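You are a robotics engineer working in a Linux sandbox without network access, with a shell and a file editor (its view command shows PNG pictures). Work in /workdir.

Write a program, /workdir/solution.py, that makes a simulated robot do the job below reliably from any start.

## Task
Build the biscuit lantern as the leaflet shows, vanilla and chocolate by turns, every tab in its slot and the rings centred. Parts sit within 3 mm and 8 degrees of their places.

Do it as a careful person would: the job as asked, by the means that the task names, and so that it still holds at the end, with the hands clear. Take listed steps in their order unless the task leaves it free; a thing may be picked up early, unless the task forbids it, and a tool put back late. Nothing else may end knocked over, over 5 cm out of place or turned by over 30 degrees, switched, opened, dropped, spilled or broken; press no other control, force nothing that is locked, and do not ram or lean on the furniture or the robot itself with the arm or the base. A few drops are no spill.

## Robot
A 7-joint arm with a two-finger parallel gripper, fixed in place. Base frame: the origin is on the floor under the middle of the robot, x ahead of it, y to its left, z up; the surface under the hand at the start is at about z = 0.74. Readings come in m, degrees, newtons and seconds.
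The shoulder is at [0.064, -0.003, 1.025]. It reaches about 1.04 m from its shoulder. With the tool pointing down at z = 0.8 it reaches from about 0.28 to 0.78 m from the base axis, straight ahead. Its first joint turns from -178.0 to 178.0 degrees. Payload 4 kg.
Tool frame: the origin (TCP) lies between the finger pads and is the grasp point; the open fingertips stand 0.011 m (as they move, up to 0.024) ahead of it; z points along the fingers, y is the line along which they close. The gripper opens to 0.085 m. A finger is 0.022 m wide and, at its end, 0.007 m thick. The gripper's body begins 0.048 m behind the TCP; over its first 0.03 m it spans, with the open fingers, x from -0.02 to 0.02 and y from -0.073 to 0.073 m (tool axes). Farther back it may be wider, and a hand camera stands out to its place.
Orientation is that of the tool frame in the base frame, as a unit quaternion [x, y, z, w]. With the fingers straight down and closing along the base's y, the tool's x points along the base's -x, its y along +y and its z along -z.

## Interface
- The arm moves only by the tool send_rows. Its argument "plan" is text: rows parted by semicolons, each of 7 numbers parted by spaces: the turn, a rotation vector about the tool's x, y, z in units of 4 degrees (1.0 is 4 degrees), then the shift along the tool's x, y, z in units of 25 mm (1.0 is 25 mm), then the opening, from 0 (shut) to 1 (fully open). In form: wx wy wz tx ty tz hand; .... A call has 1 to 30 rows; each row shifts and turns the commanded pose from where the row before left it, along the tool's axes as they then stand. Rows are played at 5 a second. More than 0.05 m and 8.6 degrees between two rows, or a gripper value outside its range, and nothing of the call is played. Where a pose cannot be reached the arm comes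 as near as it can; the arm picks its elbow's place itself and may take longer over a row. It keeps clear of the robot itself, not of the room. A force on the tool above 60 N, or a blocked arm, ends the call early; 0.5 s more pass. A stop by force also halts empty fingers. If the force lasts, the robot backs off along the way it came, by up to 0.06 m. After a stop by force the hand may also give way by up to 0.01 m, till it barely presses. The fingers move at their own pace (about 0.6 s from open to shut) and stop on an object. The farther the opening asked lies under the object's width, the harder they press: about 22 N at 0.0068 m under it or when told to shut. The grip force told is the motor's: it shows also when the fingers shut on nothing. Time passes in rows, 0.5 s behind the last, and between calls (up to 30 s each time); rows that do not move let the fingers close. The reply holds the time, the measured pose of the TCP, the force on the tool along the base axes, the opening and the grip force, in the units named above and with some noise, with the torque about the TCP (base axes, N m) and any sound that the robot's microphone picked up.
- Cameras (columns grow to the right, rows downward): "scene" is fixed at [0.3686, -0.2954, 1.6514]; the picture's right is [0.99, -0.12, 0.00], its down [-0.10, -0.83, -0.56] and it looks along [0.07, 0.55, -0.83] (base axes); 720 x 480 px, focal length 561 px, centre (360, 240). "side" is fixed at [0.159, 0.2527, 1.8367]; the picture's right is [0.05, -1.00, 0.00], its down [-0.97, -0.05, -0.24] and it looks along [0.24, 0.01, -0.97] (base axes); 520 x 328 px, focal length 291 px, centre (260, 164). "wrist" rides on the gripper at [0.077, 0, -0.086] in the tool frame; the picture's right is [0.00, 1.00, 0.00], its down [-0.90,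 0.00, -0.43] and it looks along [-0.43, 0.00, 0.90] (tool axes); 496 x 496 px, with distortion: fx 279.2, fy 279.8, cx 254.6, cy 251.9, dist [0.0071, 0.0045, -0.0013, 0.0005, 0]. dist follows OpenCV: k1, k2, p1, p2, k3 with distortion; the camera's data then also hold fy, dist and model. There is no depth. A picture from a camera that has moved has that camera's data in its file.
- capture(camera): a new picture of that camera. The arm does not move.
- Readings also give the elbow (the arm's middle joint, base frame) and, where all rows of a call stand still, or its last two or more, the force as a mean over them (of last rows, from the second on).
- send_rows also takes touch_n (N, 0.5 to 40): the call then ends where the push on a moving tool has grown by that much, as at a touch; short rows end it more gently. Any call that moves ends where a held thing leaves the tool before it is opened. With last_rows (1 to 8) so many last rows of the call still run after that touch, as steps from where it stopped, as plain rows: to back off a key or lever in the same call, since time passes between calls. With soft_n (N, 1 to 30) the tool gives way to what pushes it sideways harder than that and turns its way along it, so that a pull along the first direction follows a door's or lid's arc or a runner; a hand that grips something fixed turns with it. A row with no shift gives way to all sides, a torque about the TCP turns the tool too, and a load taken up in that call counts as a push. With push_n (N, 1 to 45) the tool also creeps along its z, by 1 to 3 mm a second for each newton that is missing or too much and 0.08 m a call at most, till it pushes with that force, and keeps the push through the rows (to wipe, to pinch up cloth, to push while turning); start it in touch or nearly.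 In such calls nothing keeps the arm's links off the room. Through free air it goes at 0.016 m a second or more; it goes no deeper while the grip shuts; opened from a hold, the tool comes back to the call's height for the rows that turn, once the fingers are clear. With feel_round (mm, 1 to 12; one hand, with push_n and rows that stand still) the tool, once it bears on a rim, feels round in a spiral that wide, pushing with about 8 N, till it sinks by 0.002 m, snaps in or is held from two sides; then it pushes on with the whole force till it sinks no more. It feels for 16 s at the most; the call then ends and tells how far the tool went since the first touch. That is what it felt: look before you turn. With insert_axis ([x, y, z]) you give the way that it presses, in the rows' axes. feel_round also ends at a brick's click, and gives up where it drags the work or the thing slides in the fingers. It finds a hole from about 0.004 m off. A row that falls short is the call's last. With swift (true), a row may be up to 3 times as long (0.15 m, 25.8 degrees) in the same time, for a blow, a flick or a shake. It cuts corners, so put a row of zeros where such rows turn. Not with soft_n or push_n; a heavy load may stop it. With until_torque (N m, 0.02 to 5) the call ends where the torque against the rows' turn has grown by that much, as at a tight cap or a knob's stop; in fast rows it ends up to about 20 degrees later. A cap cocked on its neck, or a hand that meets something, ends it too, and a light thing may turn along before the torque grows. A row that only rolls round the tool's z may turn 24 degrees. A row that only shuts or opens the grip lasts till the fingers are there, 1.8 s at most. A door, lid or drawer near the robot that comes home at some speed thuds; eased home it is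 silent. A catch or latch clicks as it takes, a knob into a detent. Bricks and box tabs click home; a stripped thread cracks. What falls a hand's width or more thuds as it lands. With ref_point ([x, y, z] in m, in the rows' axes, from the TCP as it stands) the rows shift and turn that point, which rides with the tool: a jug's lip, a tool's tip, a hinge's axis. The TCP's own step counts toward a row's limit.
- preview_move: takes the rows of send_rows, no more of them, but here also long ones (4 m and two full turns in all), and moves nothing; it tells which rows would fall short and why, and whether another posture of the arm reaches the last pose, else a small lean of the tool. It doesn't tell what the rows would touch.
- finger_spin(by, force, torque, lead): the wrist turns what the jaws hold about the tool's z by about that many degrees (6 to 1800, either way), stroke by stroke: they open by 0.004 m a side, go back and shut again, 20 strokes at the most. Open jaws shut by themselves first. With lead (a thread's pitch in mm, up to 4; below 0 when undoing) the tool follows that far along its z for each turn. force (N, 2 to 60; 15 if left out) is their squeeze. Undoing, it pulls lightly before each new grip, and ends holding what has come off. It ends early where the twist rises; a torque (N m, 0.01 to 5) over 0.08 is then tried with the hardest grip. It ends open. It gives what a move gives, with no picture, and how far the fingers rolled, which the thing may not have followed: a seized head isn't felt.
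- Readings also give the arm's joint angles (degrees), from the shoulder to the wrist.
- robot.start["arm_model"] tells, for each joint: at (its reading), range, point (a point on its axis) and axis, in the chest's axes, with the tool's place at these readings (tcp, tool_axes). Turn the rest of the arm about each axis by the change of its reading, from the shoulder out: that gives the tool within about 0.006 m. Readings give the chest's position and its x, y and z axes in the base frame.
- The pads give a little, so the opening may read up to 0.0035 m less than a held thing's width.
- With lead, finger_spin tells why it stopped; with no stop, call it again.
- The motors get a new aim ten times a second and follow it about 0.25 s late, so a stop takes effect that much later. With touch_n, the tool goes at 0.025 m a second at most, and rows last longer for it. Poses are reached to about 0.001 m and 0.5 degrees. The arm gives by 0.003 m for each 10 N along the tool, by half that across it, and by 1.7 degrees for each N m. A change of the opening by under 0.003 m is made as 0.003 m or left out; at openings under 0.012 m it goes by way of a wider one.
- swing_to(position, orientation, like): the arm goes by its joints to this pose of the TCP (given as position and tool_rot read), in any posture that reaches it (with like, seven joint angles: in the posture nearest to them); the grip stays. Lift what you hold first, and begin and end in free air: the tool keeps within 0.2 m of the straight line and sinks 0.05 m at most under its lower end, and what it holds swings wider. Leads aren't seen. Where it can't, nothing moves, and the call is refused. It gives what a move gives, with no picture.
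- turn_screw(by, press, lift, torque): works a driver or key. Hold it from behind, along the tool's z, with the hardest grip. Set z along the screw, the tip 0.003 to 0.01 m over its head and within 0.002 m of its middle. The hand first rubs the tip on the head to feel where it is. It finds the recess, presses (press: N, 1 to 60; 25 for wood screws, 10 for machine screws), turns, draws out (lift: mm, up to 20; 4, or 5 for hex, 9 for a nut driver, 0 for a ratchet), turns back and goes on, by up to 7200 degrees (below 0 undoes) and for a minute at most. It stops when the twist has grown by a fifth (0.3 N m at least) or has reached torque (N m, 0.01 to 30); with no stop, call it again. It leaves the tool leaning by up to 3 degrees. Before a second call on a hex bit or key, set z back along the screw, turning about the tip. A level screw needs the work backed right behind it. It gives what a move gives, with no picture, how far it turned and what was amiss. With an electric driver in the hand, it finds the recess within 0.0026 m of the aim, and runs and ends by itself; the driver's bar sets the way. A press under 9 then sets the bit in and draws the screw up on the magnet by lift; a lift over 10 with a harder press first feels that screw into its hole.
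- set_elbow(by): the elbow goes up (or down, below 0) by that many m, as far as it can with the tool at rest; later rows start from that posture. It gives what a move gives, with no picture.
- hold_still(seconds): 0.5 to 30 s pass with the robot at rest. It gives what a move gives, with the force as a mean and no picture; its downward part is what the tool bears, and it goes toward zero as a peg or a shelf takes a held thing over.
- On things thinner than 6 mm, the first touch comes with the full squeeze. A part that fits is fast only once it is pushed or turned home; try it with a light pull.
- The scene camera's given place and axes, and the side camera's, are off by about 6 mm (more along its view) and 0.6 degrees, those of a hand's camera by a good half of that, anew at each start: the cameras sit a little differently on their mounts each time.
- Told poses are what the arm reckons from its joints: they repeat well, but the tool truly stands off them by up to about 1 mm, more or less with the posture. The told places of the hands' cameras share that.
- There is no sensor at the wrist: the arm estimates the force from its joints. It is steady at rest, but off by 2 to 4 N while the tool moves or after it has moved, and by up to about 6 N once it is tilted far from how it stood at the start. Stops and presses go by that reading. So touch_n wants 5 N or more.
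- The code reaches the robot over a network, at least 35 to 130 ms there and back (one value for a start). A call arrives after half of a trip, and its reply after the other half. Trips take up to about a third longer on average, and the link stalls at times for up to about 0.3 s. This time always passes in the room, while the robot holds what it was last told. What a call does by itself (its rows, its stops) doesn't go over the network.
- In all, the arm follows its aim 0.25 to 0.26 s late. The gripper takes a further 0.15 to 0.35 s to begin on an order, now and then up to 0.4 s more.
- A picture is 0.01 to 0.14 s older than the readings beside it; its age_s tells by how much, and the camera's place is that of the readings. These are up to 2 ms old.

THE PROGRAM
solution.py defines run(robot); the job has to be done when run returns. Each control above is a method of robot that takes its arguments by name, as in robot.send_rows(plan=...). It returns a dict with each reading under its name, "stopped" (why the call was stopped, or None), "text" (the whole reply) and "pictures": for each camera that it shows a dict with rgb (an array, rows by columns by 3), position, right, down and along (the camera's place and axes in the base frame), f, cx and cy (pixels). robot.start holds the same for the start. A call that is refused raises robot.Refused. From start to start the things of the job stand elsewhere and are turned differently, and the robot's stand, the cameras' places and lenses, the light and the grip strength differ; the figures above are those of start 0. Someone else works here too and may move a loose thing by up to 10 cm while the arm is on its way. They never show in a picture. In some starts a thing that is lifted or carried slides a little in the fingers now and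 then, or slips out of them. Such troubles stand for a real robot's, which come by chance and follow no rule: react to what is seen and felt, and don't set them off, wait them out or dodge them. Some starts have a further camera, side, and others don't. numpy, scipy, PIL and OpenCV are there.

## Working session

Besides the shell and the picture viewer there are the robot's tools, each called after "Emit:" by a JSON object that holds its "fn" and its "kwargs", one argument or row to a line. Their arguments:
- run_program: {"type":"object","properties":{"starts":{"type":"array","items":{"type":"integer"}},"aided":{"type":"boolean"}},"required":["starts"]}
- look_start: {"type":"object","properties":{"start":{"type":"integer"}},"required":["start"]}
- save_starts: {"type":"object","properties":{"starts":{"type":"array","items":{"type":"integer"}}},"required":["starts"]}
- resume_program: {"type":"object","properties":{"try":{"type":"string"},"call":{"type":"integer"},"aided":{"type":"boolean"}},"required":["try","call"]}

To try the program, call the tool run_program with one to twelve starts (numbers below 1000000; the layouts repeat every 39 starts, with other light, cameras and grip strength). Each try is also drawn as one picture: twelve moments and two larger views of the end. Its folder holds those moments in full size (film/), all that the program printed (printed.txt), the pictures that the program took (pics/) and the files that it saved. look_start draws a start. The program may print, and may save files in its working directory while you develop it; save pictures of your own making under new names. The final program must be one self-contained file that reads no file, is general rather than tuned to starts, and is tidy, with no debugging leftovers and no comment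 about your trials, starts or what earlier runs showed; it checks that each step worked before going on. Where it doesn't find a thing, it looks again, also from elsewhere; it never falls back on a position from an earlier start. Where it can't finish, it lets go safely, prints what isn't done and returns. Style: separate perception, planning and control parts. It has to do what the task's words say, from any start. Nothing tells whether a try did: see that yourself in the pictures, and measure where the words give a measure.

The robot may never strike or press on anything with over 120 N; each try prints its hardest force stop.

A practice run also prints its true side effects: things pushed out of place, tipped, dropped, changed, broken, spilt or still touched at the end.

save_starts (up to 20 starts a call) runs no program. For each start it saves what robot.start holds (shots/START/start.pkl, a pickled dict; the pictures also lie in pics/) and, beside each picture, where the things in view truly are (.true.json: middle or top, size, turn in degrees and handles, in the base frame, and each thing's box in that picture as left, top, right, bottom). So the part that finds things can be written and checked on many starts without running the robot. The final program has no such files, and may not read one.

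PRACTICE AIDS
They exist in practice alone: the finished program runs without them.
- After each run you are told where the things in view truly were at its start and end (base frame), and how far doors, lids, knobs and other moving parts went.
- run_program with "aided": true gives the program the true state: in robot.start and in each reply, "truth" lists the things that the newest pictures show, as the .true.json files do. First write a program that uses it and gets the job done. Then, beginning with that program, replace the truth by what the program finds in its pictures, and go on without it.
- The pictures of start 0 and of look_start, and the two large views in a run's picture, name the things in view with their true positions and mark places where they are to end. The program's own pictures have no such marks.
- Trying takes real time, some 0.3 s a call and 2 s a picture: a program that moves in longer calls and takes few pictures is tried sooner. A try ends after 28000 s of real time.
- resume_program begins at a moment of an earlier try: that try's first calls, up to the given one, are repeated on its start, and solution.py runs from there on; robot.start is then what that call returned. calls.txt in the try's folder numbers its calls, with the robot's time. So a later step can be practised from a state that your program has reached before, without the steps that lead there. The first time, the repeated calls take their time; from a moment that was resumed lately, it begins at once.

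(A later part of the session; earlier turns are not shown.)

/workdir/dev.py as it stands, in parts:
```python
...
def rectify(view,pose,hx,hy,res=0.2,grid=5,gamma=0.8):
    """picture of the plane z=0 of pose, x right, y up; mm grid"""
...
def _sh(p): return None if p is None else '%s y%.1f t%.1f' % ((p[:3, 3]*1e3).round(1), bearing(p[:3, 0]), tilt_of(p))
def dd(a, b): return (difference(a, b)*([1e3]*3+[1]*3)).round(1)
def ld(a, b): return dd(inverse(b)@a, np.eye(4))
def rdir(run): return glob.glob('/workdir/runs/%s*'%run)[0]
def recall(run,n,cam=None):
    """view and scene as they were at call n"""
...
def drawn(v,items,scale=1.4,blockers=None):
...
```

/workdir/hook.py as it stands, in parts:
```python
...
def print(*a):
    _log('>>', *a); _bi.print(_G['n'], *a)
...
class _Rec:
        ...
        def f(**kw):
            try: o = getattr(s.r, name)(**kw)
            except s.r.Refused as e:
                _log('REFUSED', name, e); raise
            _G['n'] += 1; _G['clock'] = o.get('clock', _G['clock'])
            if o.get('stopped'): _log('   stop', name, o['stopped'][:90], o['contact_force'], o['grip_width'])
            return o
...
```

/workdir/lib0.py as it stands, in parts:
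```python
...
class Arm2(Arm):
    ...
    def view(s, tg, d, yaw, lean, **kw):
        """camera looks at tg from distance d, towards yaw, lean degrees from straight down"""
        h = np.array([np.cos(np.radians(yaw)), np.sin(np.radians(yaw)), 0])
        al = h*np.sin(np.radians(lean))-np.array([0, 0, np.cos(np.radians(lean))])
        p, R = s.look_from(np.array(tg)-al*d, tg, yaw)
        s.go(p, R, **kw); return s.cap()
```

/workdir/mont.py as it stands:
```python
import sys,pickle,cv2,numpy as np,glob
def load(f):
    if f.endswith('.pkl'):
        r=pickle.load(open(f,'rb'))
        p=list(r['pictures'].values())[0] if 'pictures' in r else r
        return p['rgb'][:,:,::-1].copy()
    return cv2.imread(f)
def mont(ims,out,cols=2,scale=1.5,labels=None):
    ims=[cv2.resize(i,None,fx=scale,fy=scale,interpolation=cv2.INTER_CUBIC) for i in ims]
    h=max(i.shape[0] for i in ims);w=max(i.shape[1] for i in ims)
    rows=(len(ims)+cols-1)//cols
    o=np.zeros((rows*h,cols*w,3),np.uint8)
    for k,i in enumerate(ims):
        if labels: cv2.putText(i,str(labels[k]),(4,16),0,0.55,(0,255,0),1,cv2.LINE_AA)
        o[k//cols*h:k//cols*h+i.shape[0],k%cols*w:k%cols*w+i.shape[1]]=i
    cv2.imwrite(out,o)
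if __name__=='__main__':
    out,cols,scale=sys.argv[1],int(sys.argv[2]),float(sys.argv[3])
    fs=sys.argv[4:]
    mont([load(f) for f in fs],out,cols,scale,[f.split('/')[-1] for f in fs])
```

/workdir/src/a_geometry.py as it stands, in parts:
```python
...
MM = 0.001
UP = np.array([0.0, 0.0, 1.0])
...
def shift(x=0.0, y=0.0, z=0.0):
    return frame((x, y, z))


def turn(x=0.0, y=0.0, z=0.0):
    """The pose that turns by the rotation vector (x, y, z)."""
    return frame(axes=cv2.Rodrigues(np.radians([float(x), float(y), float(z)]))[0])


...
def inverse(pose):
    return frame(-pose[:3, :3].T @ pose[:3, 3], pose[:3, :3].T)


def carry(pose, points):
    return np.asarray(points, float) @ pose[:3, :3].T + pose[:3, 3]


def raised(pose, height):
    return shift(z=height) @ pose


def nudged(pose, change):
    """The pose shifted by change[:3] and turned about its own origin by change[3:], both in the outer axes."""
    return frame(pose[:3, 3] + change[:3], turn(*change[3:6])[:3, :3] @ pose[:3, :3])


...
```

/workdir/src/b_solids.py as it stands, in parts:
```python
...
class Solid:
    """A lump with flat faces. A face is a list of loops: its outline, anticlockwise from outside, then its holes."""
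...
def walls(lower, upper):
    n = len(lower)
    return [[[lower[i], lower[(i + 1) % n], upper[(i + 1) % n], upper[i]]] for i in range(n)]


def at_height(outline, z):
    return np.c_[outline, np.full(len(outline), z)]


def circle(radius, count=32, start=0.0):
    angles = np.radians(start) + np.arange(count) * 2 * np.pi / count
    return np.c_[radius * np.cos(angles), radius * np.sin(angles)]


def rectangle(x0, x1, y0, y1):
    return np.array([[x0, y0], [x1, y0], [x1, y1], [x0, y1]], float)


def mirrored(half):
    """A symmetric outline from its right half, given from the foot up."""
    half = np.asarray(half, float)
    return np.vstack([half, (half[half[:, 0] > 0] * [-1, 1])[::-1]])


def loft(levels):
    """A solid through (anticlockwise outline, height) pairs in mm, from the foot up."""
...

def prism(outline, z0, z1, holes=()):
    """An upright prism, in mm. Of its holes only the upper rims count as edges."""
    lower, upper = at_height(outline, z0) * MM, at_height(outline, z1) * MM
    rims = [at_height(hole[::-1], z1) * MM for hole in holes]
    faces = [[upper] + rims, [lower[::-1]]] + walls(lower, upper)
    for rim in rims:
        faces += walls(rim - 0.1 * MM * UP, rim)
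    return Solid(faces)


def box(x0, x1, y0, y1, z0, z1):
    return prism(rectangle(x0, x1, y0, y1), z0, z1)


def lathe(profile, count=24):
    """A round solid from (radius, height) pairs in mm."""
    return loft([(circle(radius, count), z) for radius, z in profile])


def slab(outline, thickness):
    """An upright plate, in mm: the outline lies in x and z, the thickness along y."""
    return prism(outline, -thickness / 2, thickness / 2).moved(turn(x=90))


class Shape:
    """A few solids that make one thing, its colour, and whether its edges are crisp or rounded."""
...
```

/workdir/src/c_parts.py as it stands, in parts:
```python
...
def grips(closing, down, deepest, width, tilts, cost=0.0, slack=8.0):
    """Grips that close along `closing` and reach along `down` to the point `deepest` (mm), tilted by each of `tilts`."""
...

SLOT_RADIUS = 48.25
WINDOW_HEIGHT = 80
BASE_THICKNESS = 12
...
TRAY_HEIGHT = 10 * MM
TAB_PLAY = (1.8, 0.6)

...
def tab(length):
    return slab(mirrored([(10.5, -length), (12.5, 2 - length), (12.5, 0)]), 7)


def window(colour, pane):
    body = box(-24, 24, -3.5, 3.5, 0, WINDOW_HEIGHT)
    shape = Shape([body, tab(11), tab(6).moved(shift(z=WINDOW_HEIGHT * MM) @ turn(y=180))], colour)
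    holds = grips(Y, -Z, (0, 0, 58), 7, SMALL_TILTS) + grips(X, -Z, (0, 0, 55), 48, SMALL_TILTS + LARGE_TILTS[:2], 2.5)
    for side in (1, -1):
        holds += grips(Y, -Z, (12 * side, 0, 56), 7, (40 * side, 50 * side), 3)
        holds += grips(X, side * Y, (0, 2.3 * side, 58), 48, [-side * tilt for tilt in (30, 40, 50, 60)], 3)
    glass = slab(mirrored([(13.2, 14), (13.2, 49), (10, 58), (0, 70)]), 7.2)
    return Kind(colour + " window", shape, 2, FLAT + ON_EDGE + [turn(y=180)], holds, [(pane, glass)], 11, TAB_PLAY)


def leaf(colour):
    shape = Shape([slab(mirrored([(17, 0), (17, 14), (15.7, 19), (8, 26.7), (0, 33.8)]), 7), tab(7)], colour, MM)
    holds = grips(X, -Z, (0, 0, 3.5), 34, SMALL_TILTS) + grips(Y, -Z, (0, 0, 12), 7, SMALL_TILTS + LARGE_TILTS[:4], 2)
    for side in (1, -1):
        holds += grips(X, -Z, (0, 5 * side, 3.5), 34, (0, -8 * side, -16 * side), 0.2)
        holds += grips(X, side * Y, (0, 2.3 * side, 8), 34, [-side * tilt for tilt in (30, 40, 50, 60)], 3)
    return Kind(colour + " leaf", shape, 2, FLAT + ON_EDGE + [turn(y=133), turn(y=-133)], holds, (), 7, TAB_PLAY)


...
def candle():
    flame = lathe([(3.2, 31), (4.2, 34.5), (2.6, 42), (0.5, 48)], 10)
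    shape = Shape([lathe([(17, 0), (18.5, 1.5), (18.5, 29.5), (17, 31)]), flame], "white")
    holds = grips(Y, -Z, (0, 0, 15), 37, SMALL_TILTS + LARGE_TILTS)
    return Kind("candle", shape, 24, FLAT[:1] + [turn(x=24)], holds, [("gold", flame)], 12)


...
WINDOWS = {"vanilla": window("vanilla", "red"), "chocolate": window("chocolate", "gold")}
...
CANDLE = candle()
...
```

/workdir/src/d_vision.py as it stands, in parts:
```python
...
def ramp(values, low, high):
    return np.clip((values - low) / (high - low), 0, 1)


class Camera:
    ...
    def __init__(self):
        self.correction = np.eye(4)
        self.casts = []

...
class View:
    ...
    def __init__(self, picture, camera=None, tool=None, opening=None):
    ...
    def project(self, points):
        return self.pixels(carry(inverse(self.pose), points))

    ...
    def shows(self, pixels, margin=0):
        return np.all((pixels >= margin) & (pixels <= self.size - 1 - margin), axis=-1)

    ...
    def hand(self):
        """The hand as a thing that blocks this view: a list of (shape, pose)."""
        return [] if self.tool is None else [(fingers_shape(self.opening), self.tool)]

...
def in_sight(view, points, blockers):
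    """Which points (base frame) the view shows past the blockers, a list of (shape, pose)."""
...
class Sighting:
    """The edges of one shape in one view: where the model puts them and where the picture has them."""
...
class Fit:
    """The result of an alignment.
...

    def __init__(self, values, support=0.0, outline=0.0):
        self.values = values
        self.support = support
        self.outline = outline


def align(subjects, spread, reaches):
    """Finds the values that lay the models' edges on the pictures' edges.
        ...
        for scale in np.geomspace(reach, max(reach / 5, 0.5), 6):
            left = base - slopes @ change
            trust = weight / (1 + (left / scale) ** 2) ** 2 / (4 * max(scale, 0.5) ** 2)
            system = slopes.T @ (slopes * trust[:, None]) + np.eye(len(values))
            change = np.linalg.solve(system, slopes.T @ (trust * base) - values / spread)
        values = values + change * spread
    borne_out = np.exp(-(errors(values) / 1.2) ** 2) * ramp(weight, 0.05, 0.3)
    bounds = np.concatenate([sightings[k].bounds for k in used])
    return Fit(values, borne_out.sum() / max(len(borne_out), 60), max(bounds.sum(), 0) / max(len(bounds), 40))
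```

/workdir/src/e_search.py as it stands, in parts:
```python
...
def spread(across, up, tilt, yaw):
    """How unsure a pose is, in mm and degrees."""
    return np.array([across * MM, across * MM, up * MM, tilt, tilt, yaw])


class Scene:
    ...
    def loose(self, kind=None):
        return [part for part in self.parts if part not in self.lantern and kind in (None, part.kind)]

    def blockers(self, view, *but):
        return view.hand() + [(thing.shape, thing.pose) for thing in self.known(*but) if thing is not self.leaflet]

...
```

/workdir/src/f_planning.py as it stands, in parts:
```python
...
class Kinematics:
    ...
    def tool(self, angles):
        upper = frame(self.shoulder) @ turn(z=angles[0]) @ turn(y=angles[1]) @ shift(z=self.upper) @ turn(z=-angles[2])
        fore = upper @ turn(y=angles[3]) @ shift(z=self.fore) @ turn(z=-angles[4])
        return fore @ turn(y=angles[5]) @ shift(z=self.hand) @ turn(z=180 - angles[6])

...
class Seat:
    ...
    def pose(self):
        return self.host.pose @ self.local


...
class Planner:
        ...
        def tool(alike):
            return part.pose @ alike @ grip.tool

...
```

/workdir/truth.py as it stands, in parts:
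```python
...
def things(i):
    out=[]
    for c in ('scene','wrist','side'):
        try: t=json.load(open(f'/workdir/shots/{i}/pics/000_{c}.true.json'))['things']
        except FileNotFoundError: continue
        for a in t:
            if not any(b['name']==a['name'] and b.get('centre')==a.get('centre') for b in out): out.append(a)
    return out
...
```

View /workdir/v/a.png

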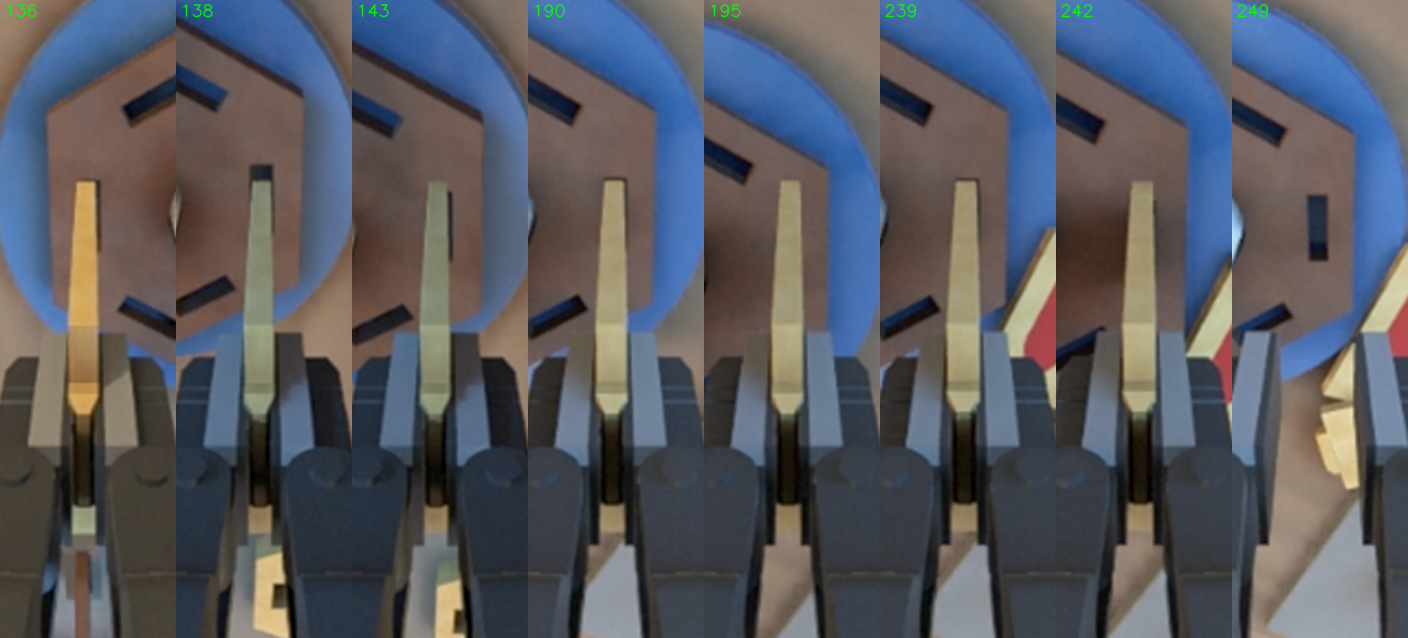

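```bash
cd /workdir; export OMP_NUM_THREADS=1; cat > t_a.py <<'E'
from dev import *
ims=[]
v,S=recall('012',128)
ims.append(cv2.resize((255*(v.rgb[180:330,315:405,::-1]/255)**.6).astype(np.uint8),None,fx=4.5,fy=4.5,interpolation=cv2.INTER_CUBIC))
v,S=recall('012',149)
ims.append(cv2.resize((255*(v.rgb[180:330,160:280,::-1]/255)**.9).astype(np.uint8),None,fx=4.5,fy=4.5,interpolation=cv2.INTER_CUBIC))
v,S=recall('012',53)
ims.append(cv2.resize((255*(v.rgb[170:420,175:335,::-1]/255)**.9).astype(np.uint8),None,fx=2.7,fy=2.7,interpolation=cv2.INTER_CUBIC))
mont(ims,'v/a.png',3,1,['128','149','53'])
import json
t=json.load(open('shots/4/pics/000_scene.true.json'))
print(str(t)[:1500])
E
python3 t_a.py
```

```text
{'time_s': 0.0, 'things': [{'name': 'vanilla window biscuit', 'centre': [0.553, -0.083, 0.799], 'size': [0.048, 0.007, 0.097], 'yaw': -89.0, 'tilt': 0, 'foot_top_z': [0.751, 0.848], 'box': [377, 112, 395, 152]}, {'name': 'chocolate leaf biscuit', 'centre': [0.418, -0.086, 0.775], 'size': [0.034, 0.007, 0.041], 'yaw': -89.0, 'tilt': 0, 'foot_top_z': [0.755, 0.796], 'box': [429, 163, 441, 179]}, {'name': 'chocolate window biscuit', 'centre': [0.488, -0.085, 0.799], 'size': [0.048, 0.007, 0.097], 'yaw': -89.0, 'tilt': 0, 'foot_top_z': [0.751, 0.848], 'box': [401, 125, 419, 166]}, {'name': 'vanilla leaf biscuit', 'centre': [0.358, -0.087, 0.775], 'size': [0.034, 0.007, 0.041], 'yaw': -89.0, 'tilt': 0, 'foot_top_z': [0.755, 0.796], 'box': [452, 176, 465, 193]}, {'name': 'vanilla window biscuit', 'centre': [0.555, -0.168, 0.799], 'size': [0.048, 0.007, 0.097], 'yaw': -89.0, 'tilt': 0, 'foot_top_z': [0.751, 0.848], 'box': [401, 92, 419, 132]}, {'name': 'chocolate leaf biscuit', 'centre': [0.42, -0.171, 0.775], 'size': [0.034, 0.007, 0.041], 'yaw': -89.0, 'tilt': 0, 'foot_top_z':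 [0.755, 0.796], 'box': [452, 141, 464, 157]}, {'name': 'chocolate window biscuit', 'centre': [0.49, -0.17, 0.799], 'size': [0.048, 0.007, 0.097], 'yaw': -89.0, 'tilt': 0, 'foot_top_z': [0.751, 0.848], 'box': [424, 105, 443, 145]}, {'name': 'vanilla leaf biscuit', 'centre': [0.36, -0.172, 0.775], 'size': [0.034, 0.007, 0.041], 'yaw': -89.0, 'tilt': 0, 'foot_top_z': [0.755, 0.796], 'box': [475, 154, 487, 170]}
```

View /workdir/v/a.png

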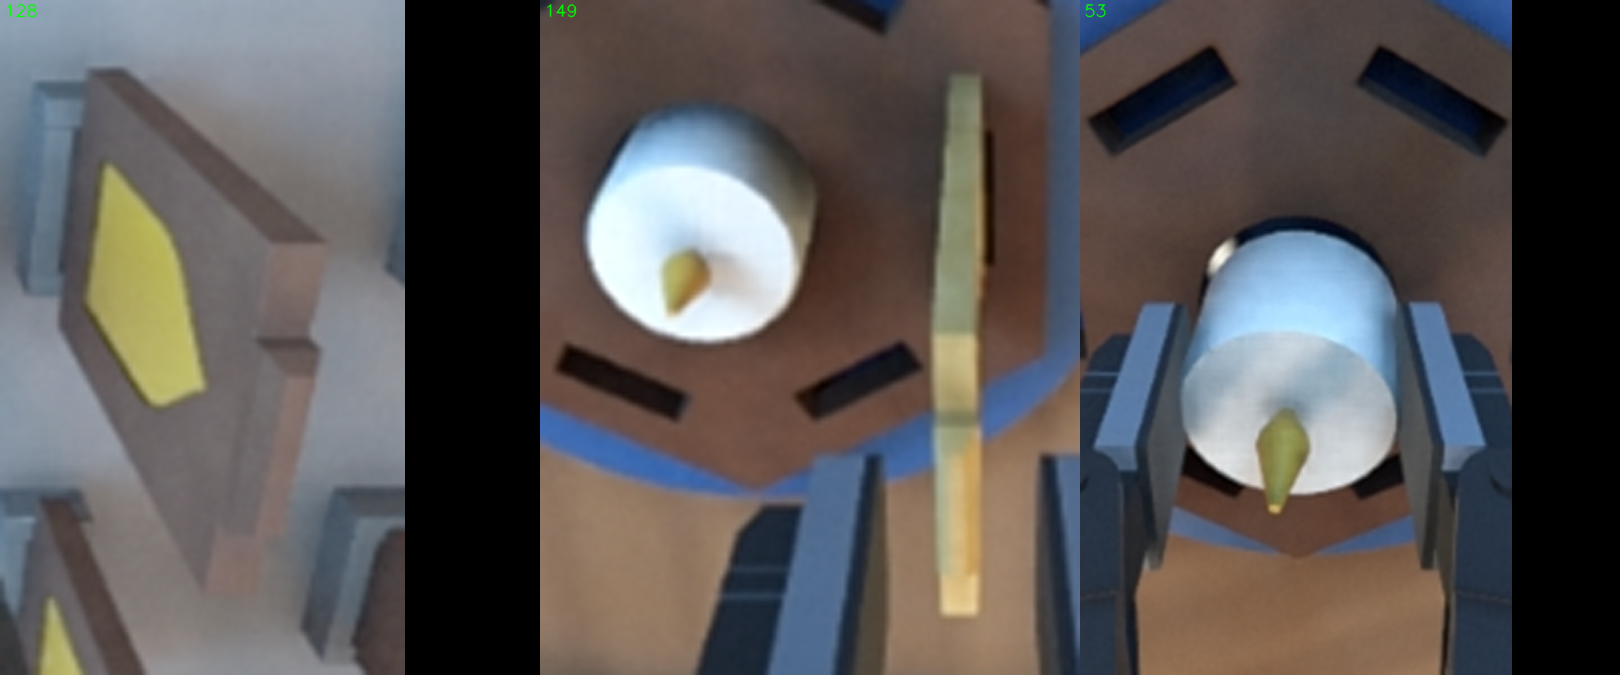

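```bash
cd /workdir; export OMP_NUM_THREADS=1; cat > t_a.py <<'E'
from dev import *
ns=[int(f[-8:-4]) for f in sorted(glob.glob(rdir('012')+'/v*.pkl'))]
_,S=recall('012',61);cam=None
v0,_=recall('012',61);cam=v0.camera
cand=[]
for n in ns:
    if n>130: break
    v,_=recall('012',n,cam)
    for k in range(6):
        P=S.racked[k].pose@shift(z=.04)
        e=carry(inverse(P),v.pose[:3,3]);px=v.project(carry(P,np.array([[-.03,0,-.04],[.03,0,.05],[.03,0,-.04],[-.03,0,.05]])))
        if v.shows(px).all() and in_sight(v,carry(P,np.array([[-.03,0,-.02],[.03,0,.05],[.03,0,-.02],[-.03,0,.05]])),S.blockers(v,S.racked[k])).all():
            cand.append((abs(e[1])/np.linalg.norm(e)**2,n,k,np.sign(e[1])))
cand.sort(reverse=True);print(cand[:8]);ims=[]
for _,n,k,s in cand[:5]:
    v,_=recall('012',n,cam);P=S.racked[k].pose@shift(0,s*.0035,.04)@turn(x=90)
    ims.append(rectify(v,P,30,52,0.2))
mont(ims,'v/a.png',5,1,[str(c[1:3]) for c in cand[:5]])
E
python3 t_a.py
```

```text
[(np.float64(2.1526578046161524), 80, 1, np.float64(-1.0)), (np.float64(2.104992301489229), 116, 0, np.float64(-1.0)), (np.float64(2.047930221276933), 116, 1, np.float64(-1.0)), (np.float64(1.9658367244507309), 80, 0, np.float64(-1.0)), (np.float64(1.863806068815378), 121, 4, np.float64(1.0)), (np.float64(1.717176569442893), 121, 3, np.float64(1.0)), (np.float64(1.6676828975187274), 76, 3, np.float64(1.0)), (np.float64(1.6281436753410923), 126, 5, np.float64(1.0))]
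```

View /workdir/v/a.png

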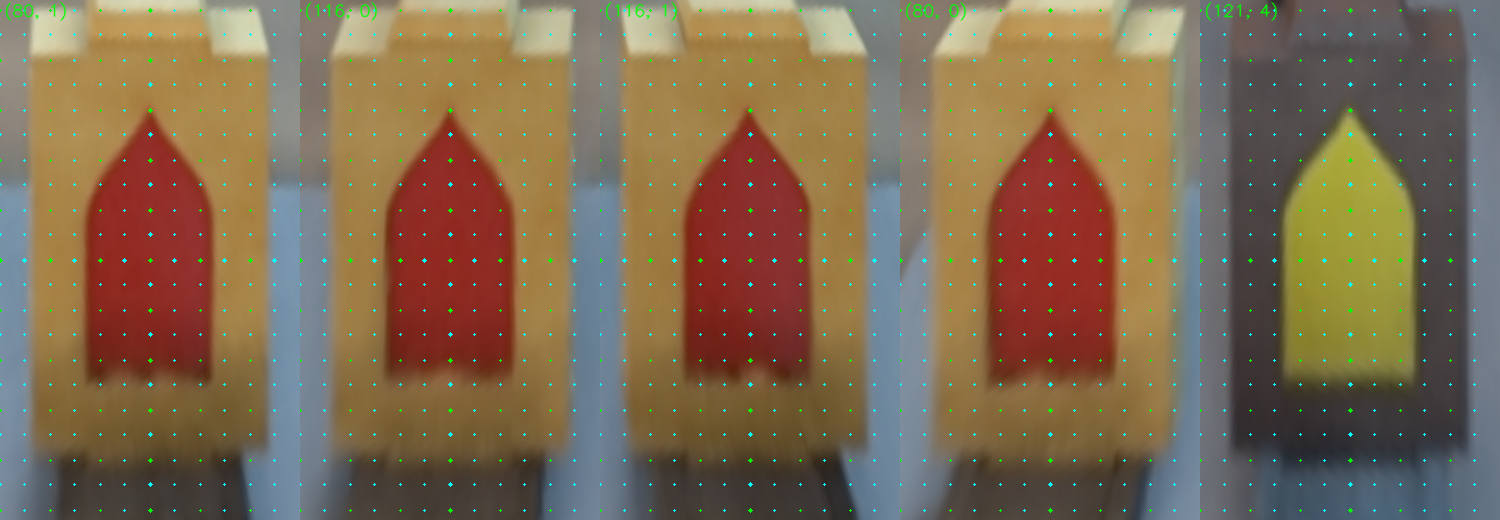

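```bash
cd /workdir; export OMP_NUM_THREADS=1; python3 - <<'E'
s=open('src/b_solids.py').read()
old=s[s.index('def prism('):s.index('def box(')]
new='''def prism(outline, z0, z1, holes=()):
    """An upright prism, in mm. Of its holes only the rims count as edges."""
    lower, upper = at_height(outline, z0) * MM, at_height(outline, z1) * MM
    faces = [[upper], [lower[::-1]]] + walls(lower, upper)
    for hole in holes:
        top, bottom = at_height(hole[::-1], z1) * MM, at_height(hole[::-1], z0) * MM
        faces[0].append(top)
        faces[1].append(bottom[::-1])
        faces += walls(top - 0.1 * MM * UP, top) + walls(bottom, bottom + 0.1 * MM * UP)
    return Solid(faces)


'''
s=s.replace(old,new)
s=s.replace('''def slab(outline, thickness):''','''def slab(outline, thickness, holes=()):''').replace('prism(outline, -thickness / 2, thickness / 2).moved','prism(outline, -thickness / 2, thickness / 2, holes).moved')
open('src/b_solids.py','w').write(s)
E
cat > pf.py <<'E'
from dev import *
def allviews(run,lo,hi,cam):
    ns=[int(f[-8:-4]) for f in sorted(glob.glob(rdir(run)+'/v*.pkl'))]
    return [(n,*recall(run,n,cam)) for n in ns if lo<=n<=hi]
def pfit(build,p,steps,objs,unsure,rounds=3):
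    """objs: list of [pose, colour, [(view, blockers)]]"""
    def repose(p):
        for o in objs:
            sh=build(p,o[1]);pv=shift(*sh.middle);P=o[0]
            f=align(lambda x:[(v,sh,nudged(P@pv,x)@inverse(pv),b) for v,b in o[2]],unsure,(3,2,2));o[0]=nudged(P@pv,f.values)@inverse(pv)
    def obj(p):
        shs={c:build(p,c) for c in {o[1] for o in objs}};t=0;n=0
        for P,c,vs in objs:
            for v,b in vs:
                s=Sighting(v,shs[c],P,b,2)
                if s.count: t+=(ramp(s.weight,.05,.3)*np.exp(-(s.offset/.8)**2)).sum();n+=s.count
        return t/n
    for r in range(rounds):
        repose(p);best=obj(p)
        for k,st in steps.items():
            st=st/(1+r*.7)
            for sg in (1,-1):
                moved=False
                while True:
                    q=dict(p);q[k]+=sg*st
                    try:o=obj(q)
                    except Exception as e:break
                    if o>best:p,best,moved=q,o,True
                    else:break
                if moved:break
        print(round(best,3),{k:round(x,2) for k,x in p.items()},flush=True)
    return p
E
cat > t_a.py <<'E'
from pf import *
v0,S=recall('012',61);V=allviews('012',58,128,v0.camera)
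def build(p,c):
    t=lambda L:loft([(rectangle(-p['tw']+p['cx'],p['tw']-p['cx'],-p['t']+p['cy'],p['t']-p['cy']),-L),(rectangle(-p['tw'],p['tw'],-p['t'],p['t']),p['ch']-L),(rectangle(-p['tw'],p['tw'],-p['t'],p['t']),0)])
    pane=mirrored([(p['pw'],p['p0']),(p['pw'],p['p1']),(p['px'],p['p2']),(0,p['p3'])])
    return Shape([slab(rectangle(-p['w'],p['w'],0,p['h']),2*p['t'],[pane]),t(11),t(p['tl']).moved(shift(z=p['h']*MM)@turn(y=180))],c)
p=dict(w=24,h=80,t=3.5,tw=12.5,tl=6,cx=2,cy=2,ch=3,pw=13,p0=15,p1=48,px=10,p2=56,p3=69)
objs=[]
for k in range(6):
    th=S.racked[k];vs=[(v,S.blockers(v,th)) for n,v,_ in V if np.linalg.norm(v.pose[:3,3]-th.middle)<.28 and v.shows(v.project(th.middle))]
    objs.append([th.pose,th.shape.colour,vs[:8]]);print(len(vs))
p=pfit(build,p,{k:.4 for k in p},objs,spread(2,2,1,1))
for k in range(6):print(_sh(objs[k][0]),ld(objs[k][0],S.racked[k].pose))
E
sed -i 's/^from dev import \*/from dev import *\nfrom dev import _sh/' pf.py; sed -i 's/^from pf import \*/from pf import *\nfrom dev import _sh/' t_a.py; time python3 t_a.py
```

```text
13
17
11
13
16
10
0.66 {'w': 24, 'h': 80, 't': 3.1, 'tw': 12.5, 'tl': 6.4, 'cx': 2, 'cy': 2.4, 'ch': 2.6, 'pw': 13, 'p0': 15, 'p1': 48, 'px': 9.2, 'p2': 56, 'p3': 68.6}
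0.703 {'w': 24, 'h': 80, 't': 3.1, 'tw': 12.26, 'tl': 6.4, 'cx': 1.76, 'cy': 2.16, 'ch': 2.6, 'pw': 13, 'p0': 15.94, 'p1': 48.47, 'px': 9.44, 'p2': 56, 'p3': 68.36}
0.709 {'w': 24, 'h': 80, 't': 3.1, 'tw': 12.26, 'tl': 6.23, 'cx': 1.76, 'cy': 1.66, 'ch': 2.43, 'pw': 12.83, 'p0': 15.94, 'p1': 48.64, 'px': 9.6, 'p2': 55.83, 'p3': 68.36}
[552.9 -83.8 761.8] y-88.8 t0.1 [ 0.1  0.   0.3 -0.  -0.1  0. ]
[ 554.4 -168.9  761.8] y-88.9 t0.2 [ 0.2 -0.1  0.3 -0.1 -0.2  0. ]
[ 556.4 -253.9  761.8] y-88.8 t0.2 [ 0.2  0.2  0.4 -0.  -0.2  0.1]
[487.6 -85.  761.8] y-88.8 t0.2 [-0.  -0.2  0.3 -0.2 -0.1  0.1]
[ 489.4 -170.2  761.9] y-89.0 t0.2 [ 0.2 -0.1  0.4 -0.1 -0.2 -0.2]
[ 491.2 -255.1  762. ] y-89.1 t0.1 [ 0.1 -0.   0.6 -0.1 -0.1 -0.2]
real	0m23.077s
user	0m22.572s
sys	0m0.445s
```

```bash
cd /workdir; export OMP_NUM_THREADS=1; cat > t_a.py <<'E'
from pf import *
from dev import _sh
v,S=recall('012',143);print(v.focal,v.centre,carry(inverse(v.tool),v.pose[:3,3]),inverse(v.tool)[:3,:3]@v.pose[:3,2])
for r in (215,240,270): print(r,v.rgb[r,240:266,1].astype(int))
print(v.in_hand)
P=v.tool@v.in_hand
for x in (24,-24):
  for z in (0,80): print(x,z,v.project(carry(P,np.array([[x,-3.5,z],[x,3.5,z]])*MM)).round(1).tolist())
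E
python3 t_a.py
```

```text
[279.2 279.8] [254.1 251.4] [ 0.077  0.002 -0.088] [-0.426 -0.006  0.905]
215 [49 50 51 54 53 54 56 56 57 73 99 95 94 96 94 93 92 88 71 64 64 65 63 64 63 62]
240 [ 50  50  50  51  52  53  52  67 113 107 104 104 103 101  99 101 101 100  79  29  26  55  59  58  57  57]
270 [ 44  59  59  58  58  69 105 120 118 115 116 117 115 114 111 112 112 111 104  77  68  67  68  67  67  66]
[[-0.989  0.012 -0.147 -0.002]
 [ 0.014  1.    -0.012  0.001]
 [ 0.147 -0.014 -0.989  0.092]
 [ 0.     0.     0.     1.   ]]
24 0 [[251.3, 270.3], [260.6, 270.2]]
24 80 [[247.7, 366.0], [261.4, 366.0]]
-24 0 [[249.3, 211.8], [260.0, 211.7]]
-24 80 [[243.8, 295.9], [260.6, 295.9]]
```

```bash
cd /workdir; export OMP_NUM_THREADS=1; cat > t_a.py <<'E'
from pf import *
from dev import _sh
v0,S=recall('012',61);V=allviews('012',58,128,v0.camera)
def objs_for(ks,dist,V=V,S=S):
    o=[]
    for k in ks:
        th=S.racked[k];vs=sorted([(np.linalg.norm(v.pose[:3,3]-th.middle),n,v) for n,v,_ in V if v.shows(v.project(th.middle))])
        o.append([th.pose,th.shape.colour,[(v,S.blockers(v,th)) for d,n,v in vs[:7]]])
    return o
def build(p,c):
    t=lambda L:loft([(rectangle(-p['tw']+p['cx'],p['tw']-p['cx'],-p['t']+p['cy'],p['t']-p['cy']),-L),(rectangle(-p['tw'],p['tw'],-p['t'],p['t']),p['ch']-L),(rectangle(-p['tw'],p['tw'],-p['t'],p['t']),0)])
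    pane=mirrored([(p['pw'],p['p0']),(p['pw'],p['p1']),(p['px'],p['p2']),(0,p['p3'])])
    return Shape([slab(rectangle(-p['w'],p['w'],0,p['h']),2*p['t'],[pane]),t(11),t(p['tl']).moved(shift(z=p['h']*MM)@turn(y=180))],c)
p={'w': 24, 'h': 80, 't': 3.1, 'tw': 12.26, 'tl': 6.23, 'cx': 1.76, 'cy': 1.66, 'ch': 2.43, 'pw': 12.83, 'p0': 15.94, 'p1': 48.64, 'px': 9.6, 'p2': 55.83, 'p3': 68.36}
for ks in ((0,1,2),(3,4,5)): pfit(build,p,dict(t=.15,w=.2,h=.3,tw=.2,tl=.3,ch=.4,cy=.3,cx=.3),objs_for(ks,0),spread(2,2,1,1),2)
def bl(p,c): return Shape([slab(mirrored([(p['w'],0),(p['w'],p['a']),(p['bx'],p['b']),(p['cx'],p['c']),(0,p['h'])]),2*p['t'])],c,MM)
p=dict(w=17,a=14,bx=15.7,b=19,cx=8,c=26.7,h=33.8,t=3.5)
for ks in ((6,7,8),(9,10,11)): pfit(bl,p,{k:.3 for k in p},objs_for(ks,0),spread(2,.3,1,1),3)
V2=allviews('012',58,260,v0.camera);_,S2=recall('012',149)
cd=S2.loose(CANDLE) or [t for t in S2.things if t.kind is CANDLE];cd=cd[0]
vs=sorted([(np.linalg.norm(v.pose[:3,3]-cd.middle),n,v,s) for n,v,s in V2 if v.shows(v.project(cd.middle))])
def bc(p,c): return Shape([lathe([(p['r'],0),(p['r'],p['h'])],32),lathe([(p['f0'],p['h']),(p['f1'],p['z1']),(p['f2'],p['z2'])],12)],None)
o=[[cd.pose,None,[(v,s.blockers(v,s.things[S2.things.index(cd)])) for d,n,v,s in vs[:24:2]]]]
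pfit(bc,dict(r=18.5,h=31,f0=2,f1=4,z1=37,f2=.6,z2=48),dict(r=.3,h=.5,f0=.4,f1=.3,z1=.8,f2=.3,z2=.8),o,spread(2,.01,.01,.01),3);print(_sh(o[0][0]),_sh(S2.base.pose))
E
time python3 t_a.py
```

```text
0.724 {'w': 24, 'h': 80, 't': 3.25, 'tw': 12.46, 'tl': 5.93, 'cx': 1.76, 'cy': 1.96, 'ch': 3.23, 'pw': 12.83, 'p0': 15.94, 'p1': 48.64, 'px': 9.6, 'p2': 55.83, 'p3': 68.36}
0.732 {'w': 23.88, 'h': 80, 't': 3.25, 'tw': 12.46, 'tl': 5.93, 'cx': 1.76, 'cy': 1.96, 'ch': 2.76, 'pw': 12.83, 'p0': 15.94, 'p1': 48.64, 'px': 9.6, 'p2': 55.83, 'p3': 68.36}
0.726 {'w': 24, 'h': 80, 't': 3.1, 'tw': 12.46, 'tl': 5.93, 'cx': 1.76, 'cy': 1.66, 'ch': 2.43, 'pw': 12.83, 'p0': 15.94, 'p1': 48.64, 'px': 9.6, 'p2': 55.83, 'p3': 68.36}
0.733 {'w': 23.88, 'h': 80, 't': 3.1, 'tw': 12.46, 'tl': 5.93, 'cx': 1.76, 'cy': 1.66, 'ch': 2.43, 'pw': 12.83, 'p0': 15.94, 'p1': 48.64, 'px': 9.6, 'p2': 55.83, 'p3': 68.36}
0.731 {'w': 16.4, 'a': 14, 'bx': 15.7, 'b': 19, 'cx': 8, 'c': 26.7, 'h': 33.8, 't': 3.2}
0.773 {'w': 16.58, 'a': 14.18, 'bx': 15.88, 'b': 19.18, 'cx': 8, 'c': 26.7, 'h': 33.62, 't': 3.2}
0.775 {'w': 16.58, 'a': 14.18, 'bx': 15.88, 'b': 19.18, 'cx': 8, 'c': 26.7, 'h': 33.62, 't': 3.2}
0.747 {'w': 16.7, 'a': 14.9, 'bx': 15.7, 'b': 19, 'cx': 8, 'c': 26.7, 'h': 33.8, 't': 3.2}
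0.768 {'w': 16.7, 'a': 15.08, 'bx': 15.88, 'b': 18.82, 'cx': 7.82, 'c': 26.88, 'h': 33.62, 't': 3.2}
0.769 {'w': 16.7, 'a': 15.08, 'bx': 15.88, 'b': 18.82, 'cx': 7.82, 'c': 26.75, 'h': 33.62, 't': 3.2}
0.692 {'r': 18.2, 'h': 31.5, 'f0': 2, 'f1': 4, 'z1': 37.8, 'f2': 1.2, 'z2': 47.2}
0.719 {'r': 18.02, 'h': 31.5, 'f0': 2.24, 'f1': 4.18, 'z1': 37.8, 'f2': 1.38, 'z2': 46.73}
0.727 {'r': 18.02, 'h': 31.5, 'f0': 2.24, 'f1': 4.05, 'z1': 37.47, 'f2': 1.5, 'z2': 46.73}
[469.9 101.  750.6] y-180.0 t0.1 [470.  100.4 762.6] y-180.0 t0.1
real	0m24.384s
user	0m22.383s
sys	0m1.615s
```

```bash
cd /workdir; export OMP_NUM_THREADS=1; cat > t_a.py <<'E'
from pf import *
from dev import _sh
_,S0=recall('012',61)
v,S=recall('012',128);P=raised(S0.racked[2].pose,.0004)
pts=np.array([[x,0,z] for x,z in ((24,0),(24,40),(24,80),(12.5,80),(0,86),(-12.5,80),(-24,80))])*MM
print(_sh(v.tool),_sh(P))
for sx in (1,-1):
  for q in pts*[sx,1,1]:
    a,b=v.project(carry(P,[q+[0,-.0032,0],q+[0,.0032,0]]));print((q*1e3),a.round(1),b.round(1))
  print()
im=cv2.resize((255*(v.rgb[185:335,235:275,::-1]/255)**.9).astype(np.uint8),None,fx=7,fy=7,interpolation=cv2.INTER_NEAREST)
v2,_=recall('012',143)
im2=cv2.resize((255*(v2.rgb[200:350,235:275,::-1]/255)**.7).astype(np.uint8),None,fx=7,fy=7,interpolation=cv2.INTER_NEAREST)
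mont([cv2.rotate(im,cv2.ROTATE_90_COUNTERCLOCKWISE),cv2.rotate(im2,cv2.ROTATE_90_COUNTERCLOCKWISE)],'v/a.png',1,1,['128 from row 185','143 from row 200'])
E
python3 t_a.py
```

```text
[ 555.4 -252.6  883.4] y-88.9 t179.8 [ 556.2 -253.7  761.9] y-88.9 t0.0
[24.  0.  0.] [256.5 194.8] [248.1 194.8]
[24.  0. 40.] [256.9 210.3] [246.7 210.3]
[24.  0. 80.] [257.6 233.9] [244.7 233.9]
[12.5  0.  80. ] [257.6 254.7] [245.2 254.7]
[ 0.  0. 86.] [257.7 281.6] [245.3 281.6]
[-12.5   0.   80. ] [257.6 295.3] [246.  295.4]
[-24.   0.  80.] [257.6 312.2] [246.4 312.2]

[-24.   0.   0.] [256.6 252.2] [248.9 252.2]
[-24.   0.  40.] [257.  276.6] [247.9 276.7]
[-24.   0.  80.] [257.6 312.2] [246.4 312.2]
[-12.5   0.   80. ] [257.6 295.3] [246.  295.4]
[-0.  0. 86.] [257.7 281.6] [245.3 281.6]
[12.5  0.  80. ] [257.6 254.7] [245.2 254.7]
[24.  0. 80.] [257.6 233.9] [244.7 233.9]
```

View /workdir/v/a.png

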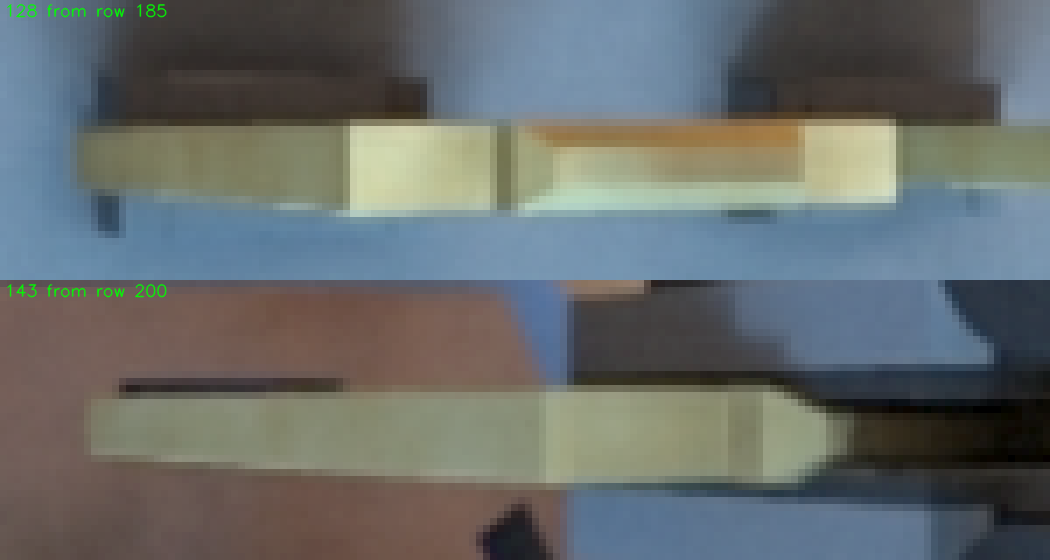

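```bash
cd /workdir; export OMP_NUM_THREADS=1; ls runs/012_start4 | grep -v pkl; ls runs/012_start4/film | head -20; sed -n 126,134p runs/012_start4/calls.txt | cut -c1-250; cat > t_a.py <<'E'
from pf import *
from dev import _sh
ims=[];lab=[]
for n in (190,205,208,210,213,249):
    v,S=recall('012',n);th=S.racked[2];c=v.project(carry(th.pose,[0,0,.06])).astype(int)
    d=np.linalg.norm(v.pose[:3,3]-th.middle);h=int(16/d)
    im=drawn(v,[],1);s=330/(2*h)
    M=np.array([[s,0,165-s*c[0]],[0,s,165-s*c[1]]]);im=cv2.warpAffine(im,M,(330,330),flags=cv2.INTER_CUBIC)
    q=(v.project(carry(th.pose,np.array([[x,y,80] for x in (-24,24) for y in (-3.3,3.3)])*MM))-c)*s+165
    for p in q: cv2.circle(im,tuple(p.round().astype(int)),1,(0,0,255),-1)
    ims.append(cv2.resize(im,None,fx=1.4,fy=1.4,interpolation=cv2.INTER_CUBIC));lab.append(str(n))
mont(ims,'v/a.png',3,1,lab)
E
python3 t_a.py
```

```text
calls.txt
film
film.png
log.txt
pics
printed.txt
solution.py
00_0s.png
01_34s.png
02_59s.png
03_112s.png
04_140s.png
05_187s.png
06_220s.png
07_284s.png
08_339s.png
09_420s.png
10_499s.png
11_591s.png
126 302.5 s capture
127 304.1 s swing_to
128 304.2 s capture
129 305.3 s send_rows
130 308.2 s send_rows
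131 309.6 s send_rows
132 311.8 s send_rows
133 313.8 s swing_to
134 321.3 s swing_toTraceback (most recent call last):
  File "/workdir/t_a.py", line 5, in <module>
    v,S=recall('012',n);th=S.racked[2];c=v.project(carry(th.pose,[0,0,.06])).astype(int)
                                                   ~~~~~^^^^^^^^^^^^^^^^^^^
  File "/workdir/src/a_geometry.py", line 69, in carry
    return np.asarray(points, float) @ pose[:3, :3].T + pose[:3, 3]
                                       ~~~~^^^^^^^^
TypeError: 'NoneType' object is not subscriptable
```

```bash
cd /workdir; export OMP_NUM_THREADS=1; sed -i 's/th=S.racked\[2\]/th=S.lantern[-1]/' t_a.py; python3 t_a.py && echo ok
```

```text
ok
```

View /workdir/v/a.png

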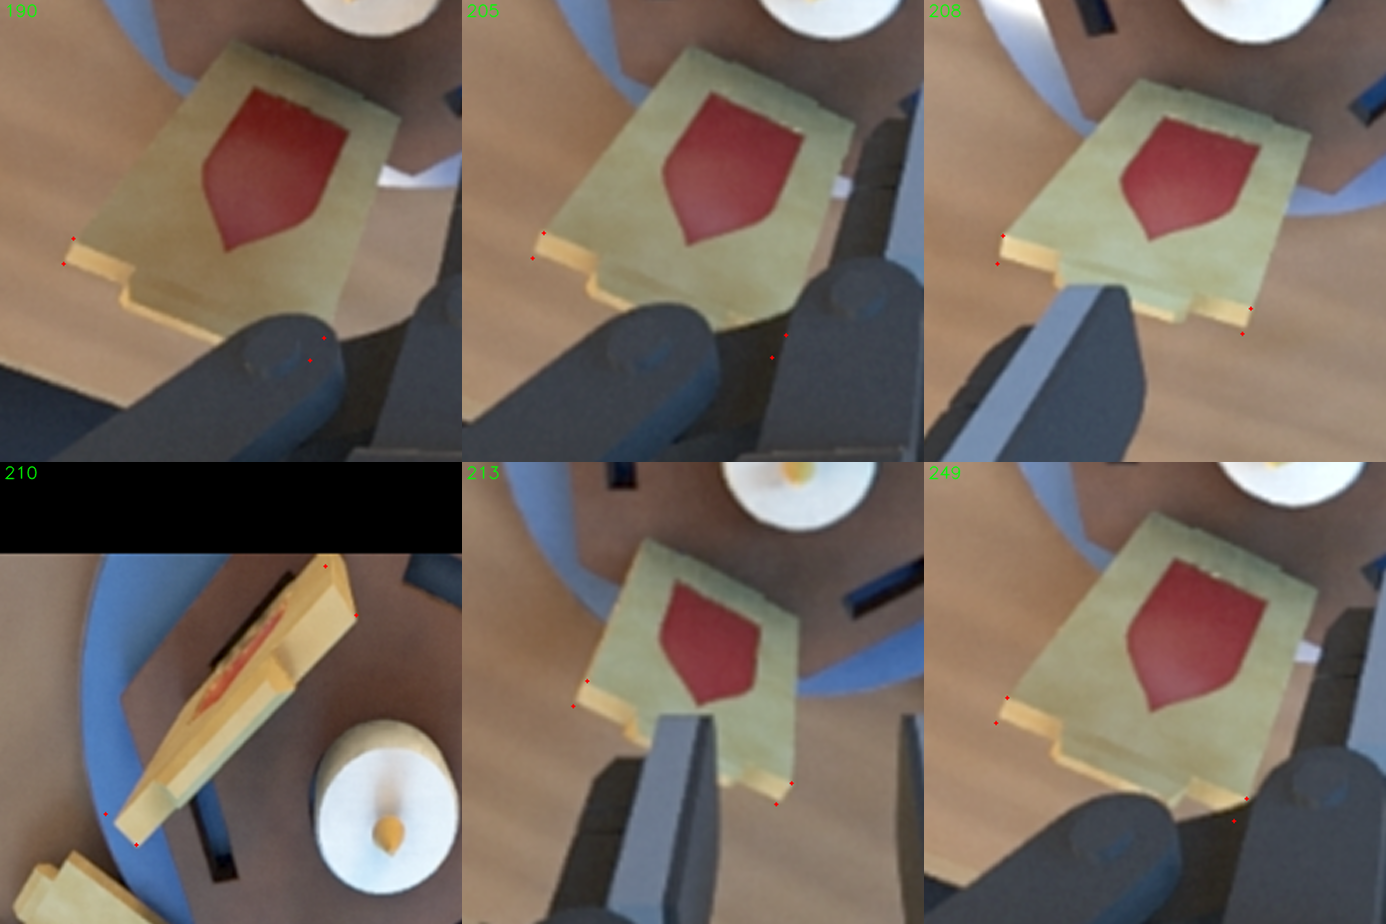

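```bash
cd /workdir; export OMP_NUM_THREADS=1; python3 - <<'E'
s=open('src/c_parts.py').read()
def rep(a,b):
    global s
    assert a in s,a
    s=s.replace(a,b)
rep('''    return slab(mirrored([(10.5, -length), (12.5, 2 - length), (12.5, 0)]), 7)
''','''    root = rectangle(-12.5, 12.5, -THIN / 2, THIN / 2)
    return loft([(rectangle(-10.5, 10.5, -1.3, 1.3), -length), (root, 2.7 - length), (root, 0)])
''')
rep('SLOT_RADIUS = 48.25\n','THIN = 6.5\nSLOT_RADIUS = 48.25\n')
rep('''    body = box(-24, 24, -3.5, 3.5, 0, WINDOW_HEIGHT)
''','''    arch = mirrored([(12.9, 15.8), (12.9, 48.6), (9.6, 55.8), (0, 68.5)])
    body = slab(rectangle(-24, 24, 0, WINDOW_HEIGHT), THIN, [arch])
''')
rep('''    glass = slab(mirrored([(13.2, 14), (13.2, 49), (10, 58), (0, 70)]), 7.2)
''','''    glass = slab(arch, THIN + 0.2)
''')
rep('(0, 0, 58), 7, SMALL','(0, 0, 58), THIN, SMALL');rep('(12 * side, 0, 56), 7,','(12 * side, 0, 56), THIN,');rep('(0, 0, 12), 7, SMALL','(0, 0, 12), THIN, SMALL')
rep('[(17, 0), (17, 14), (15.7, 19), (8, 26.7), (0, 33.8)]), 7)','[(16.8, 0), (16.8, 14.6), (15.9, 19), (7.9, 26.8), (0, 33.7)]), THIN)')
rep('''lathe([(3.2, 31), (4.2, 34.5), (2.6, 42), (0.5, 48)], 10)''','''lathe([(2.2, 31.5), (4.1, 37.5), (1.3, 47)], 12)''')
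rep('''lathe([(17, 0), (18.5, 1.5), (18.5, 29.5), (17, 31)])''','''lathe([(17, 0), (18.2, 1.5), (18.2, 31.5)], 32)''')
rep('(0, 0, 15), 37, SMALL','(0, 0, 15), 36.5, SMALL')
rep('TAB_PLAY = (1.8, 0.6)','TAB_PLAY = (2.0, 1.0)')
open('src/c_parts.py','w').write(s)
s=open('src/d_vision.py').read()
rep('''    def __init__(self, values, support=0.0, outline=0.0):
        self.values = values
''','''    def __init__(self, values, support=0.0, outline=0.0, key=0.0):
        self.values = values
        self.key = key
''')
rep('''    return Fit(values, borne_out.sum() / max(len(borne_out), 60), max(bounds.sum(), 0) / max(len(bounds), 40))
''','''    leverage = (slopes * np.linalg.solve(slopes.T @ slopes + np.eye(len(values)), slopes.T).T).sum(1) + 1e-9
    return Fit(values, borne_out.sum() / max(len(borne_out), 60), max(bounds.sum(), 0) / max(len(bounds), 40),
               borne_out @ leverage / leverage.sum())
''')
open('src/d_vision.py','w').write(s)
E
cat > t_h.py <<'E'
from pf import *
from dev import _sh
W=WINDOWS['vanilla']
def attempt(view,bl,shape,start,unsure,reaches,sq=0.82):
    def posed(x): return nudged(np.eye(4),x)@np.diag([1,sq+x[6],1,1])@start
    fit=align(lambda x:[(view,shape,view.tool@posed(x),bl)],np.array(unsure)*([MM]*3+[1]*4),reaches)
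    return nudged(np.eye(4),fit.values)@start,fit,posed(fit.values)
if __name__=='__main__':
  ims=[]
  for n in (136,138,143,190,195,239,242):
    v,S=recall('012',n);bl=v.hand();p=inverse(W.grips[0].tool)
    q,f,full=attempt(v,bl,W.shape,p,(1.5,.6,1.5,.7,1.5,.7,.1),(5,3,2,2))
    print(n,dd(q,p),f.values[6].round(2),'sup %.2f key %.2f'%(f.support,f.key))
    im=cv2.resize((255*(v.rgb[:,:,::-1]/255)**.7).astype(np.uint8),None,fx=4,fy=4,interpolation=cv2.INTER_CUBIC)
    s=Sighting(v,W.shape,v.tool@full,bl,2)
    for pp,o,w in zip(s.expected,s.offset,s.weight):
        qq=((pp+.5)*4-.5);cv2.circle(im,(int(qq[0]*16),int(qq[1]*16)),18,(0,255,0) if abs(o)<1 and w>.15 else (255,0,255),-1,cv2.LINE_AA,4)
    ims.append(im[200*4:385*4,230*4:276*4].copy())
  mont(ims,'v/a.png',7,1,None)
E
python3 t_h.py
```

```text
136 [ 0.3 -0.3 -0.9  0.  -0.2 -0.4] -0.02 sup 0.78 key 0.83
138 [-0.3  0.3 -1.3 -0.1  0.1 -0.4] -0.03 sup 0.77 key 0.78
143 [ 0.   0.4 -1.3 -0.1  0.1 -0.4] -0.02 sup 0.79 key 0.84
190 [ 0.3  0.3 -0.9 -0.2  0.3 -0.3] 0.02 sup 0.74 key 0.74
195 [ 0.1  0.3 -1.  -0.4  0.3 -0.5] 0.03 sup 0.76 key 0.77
239 [-0.7 -0.1 -1.  -0.2 -0.2 -0.5] 0.05 sup 0.77 key 0.83
242 [-0.2  0.1 -1.  -0.2 -0.1 -0.5] 0.06 sup 0.77 key 0.82
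```

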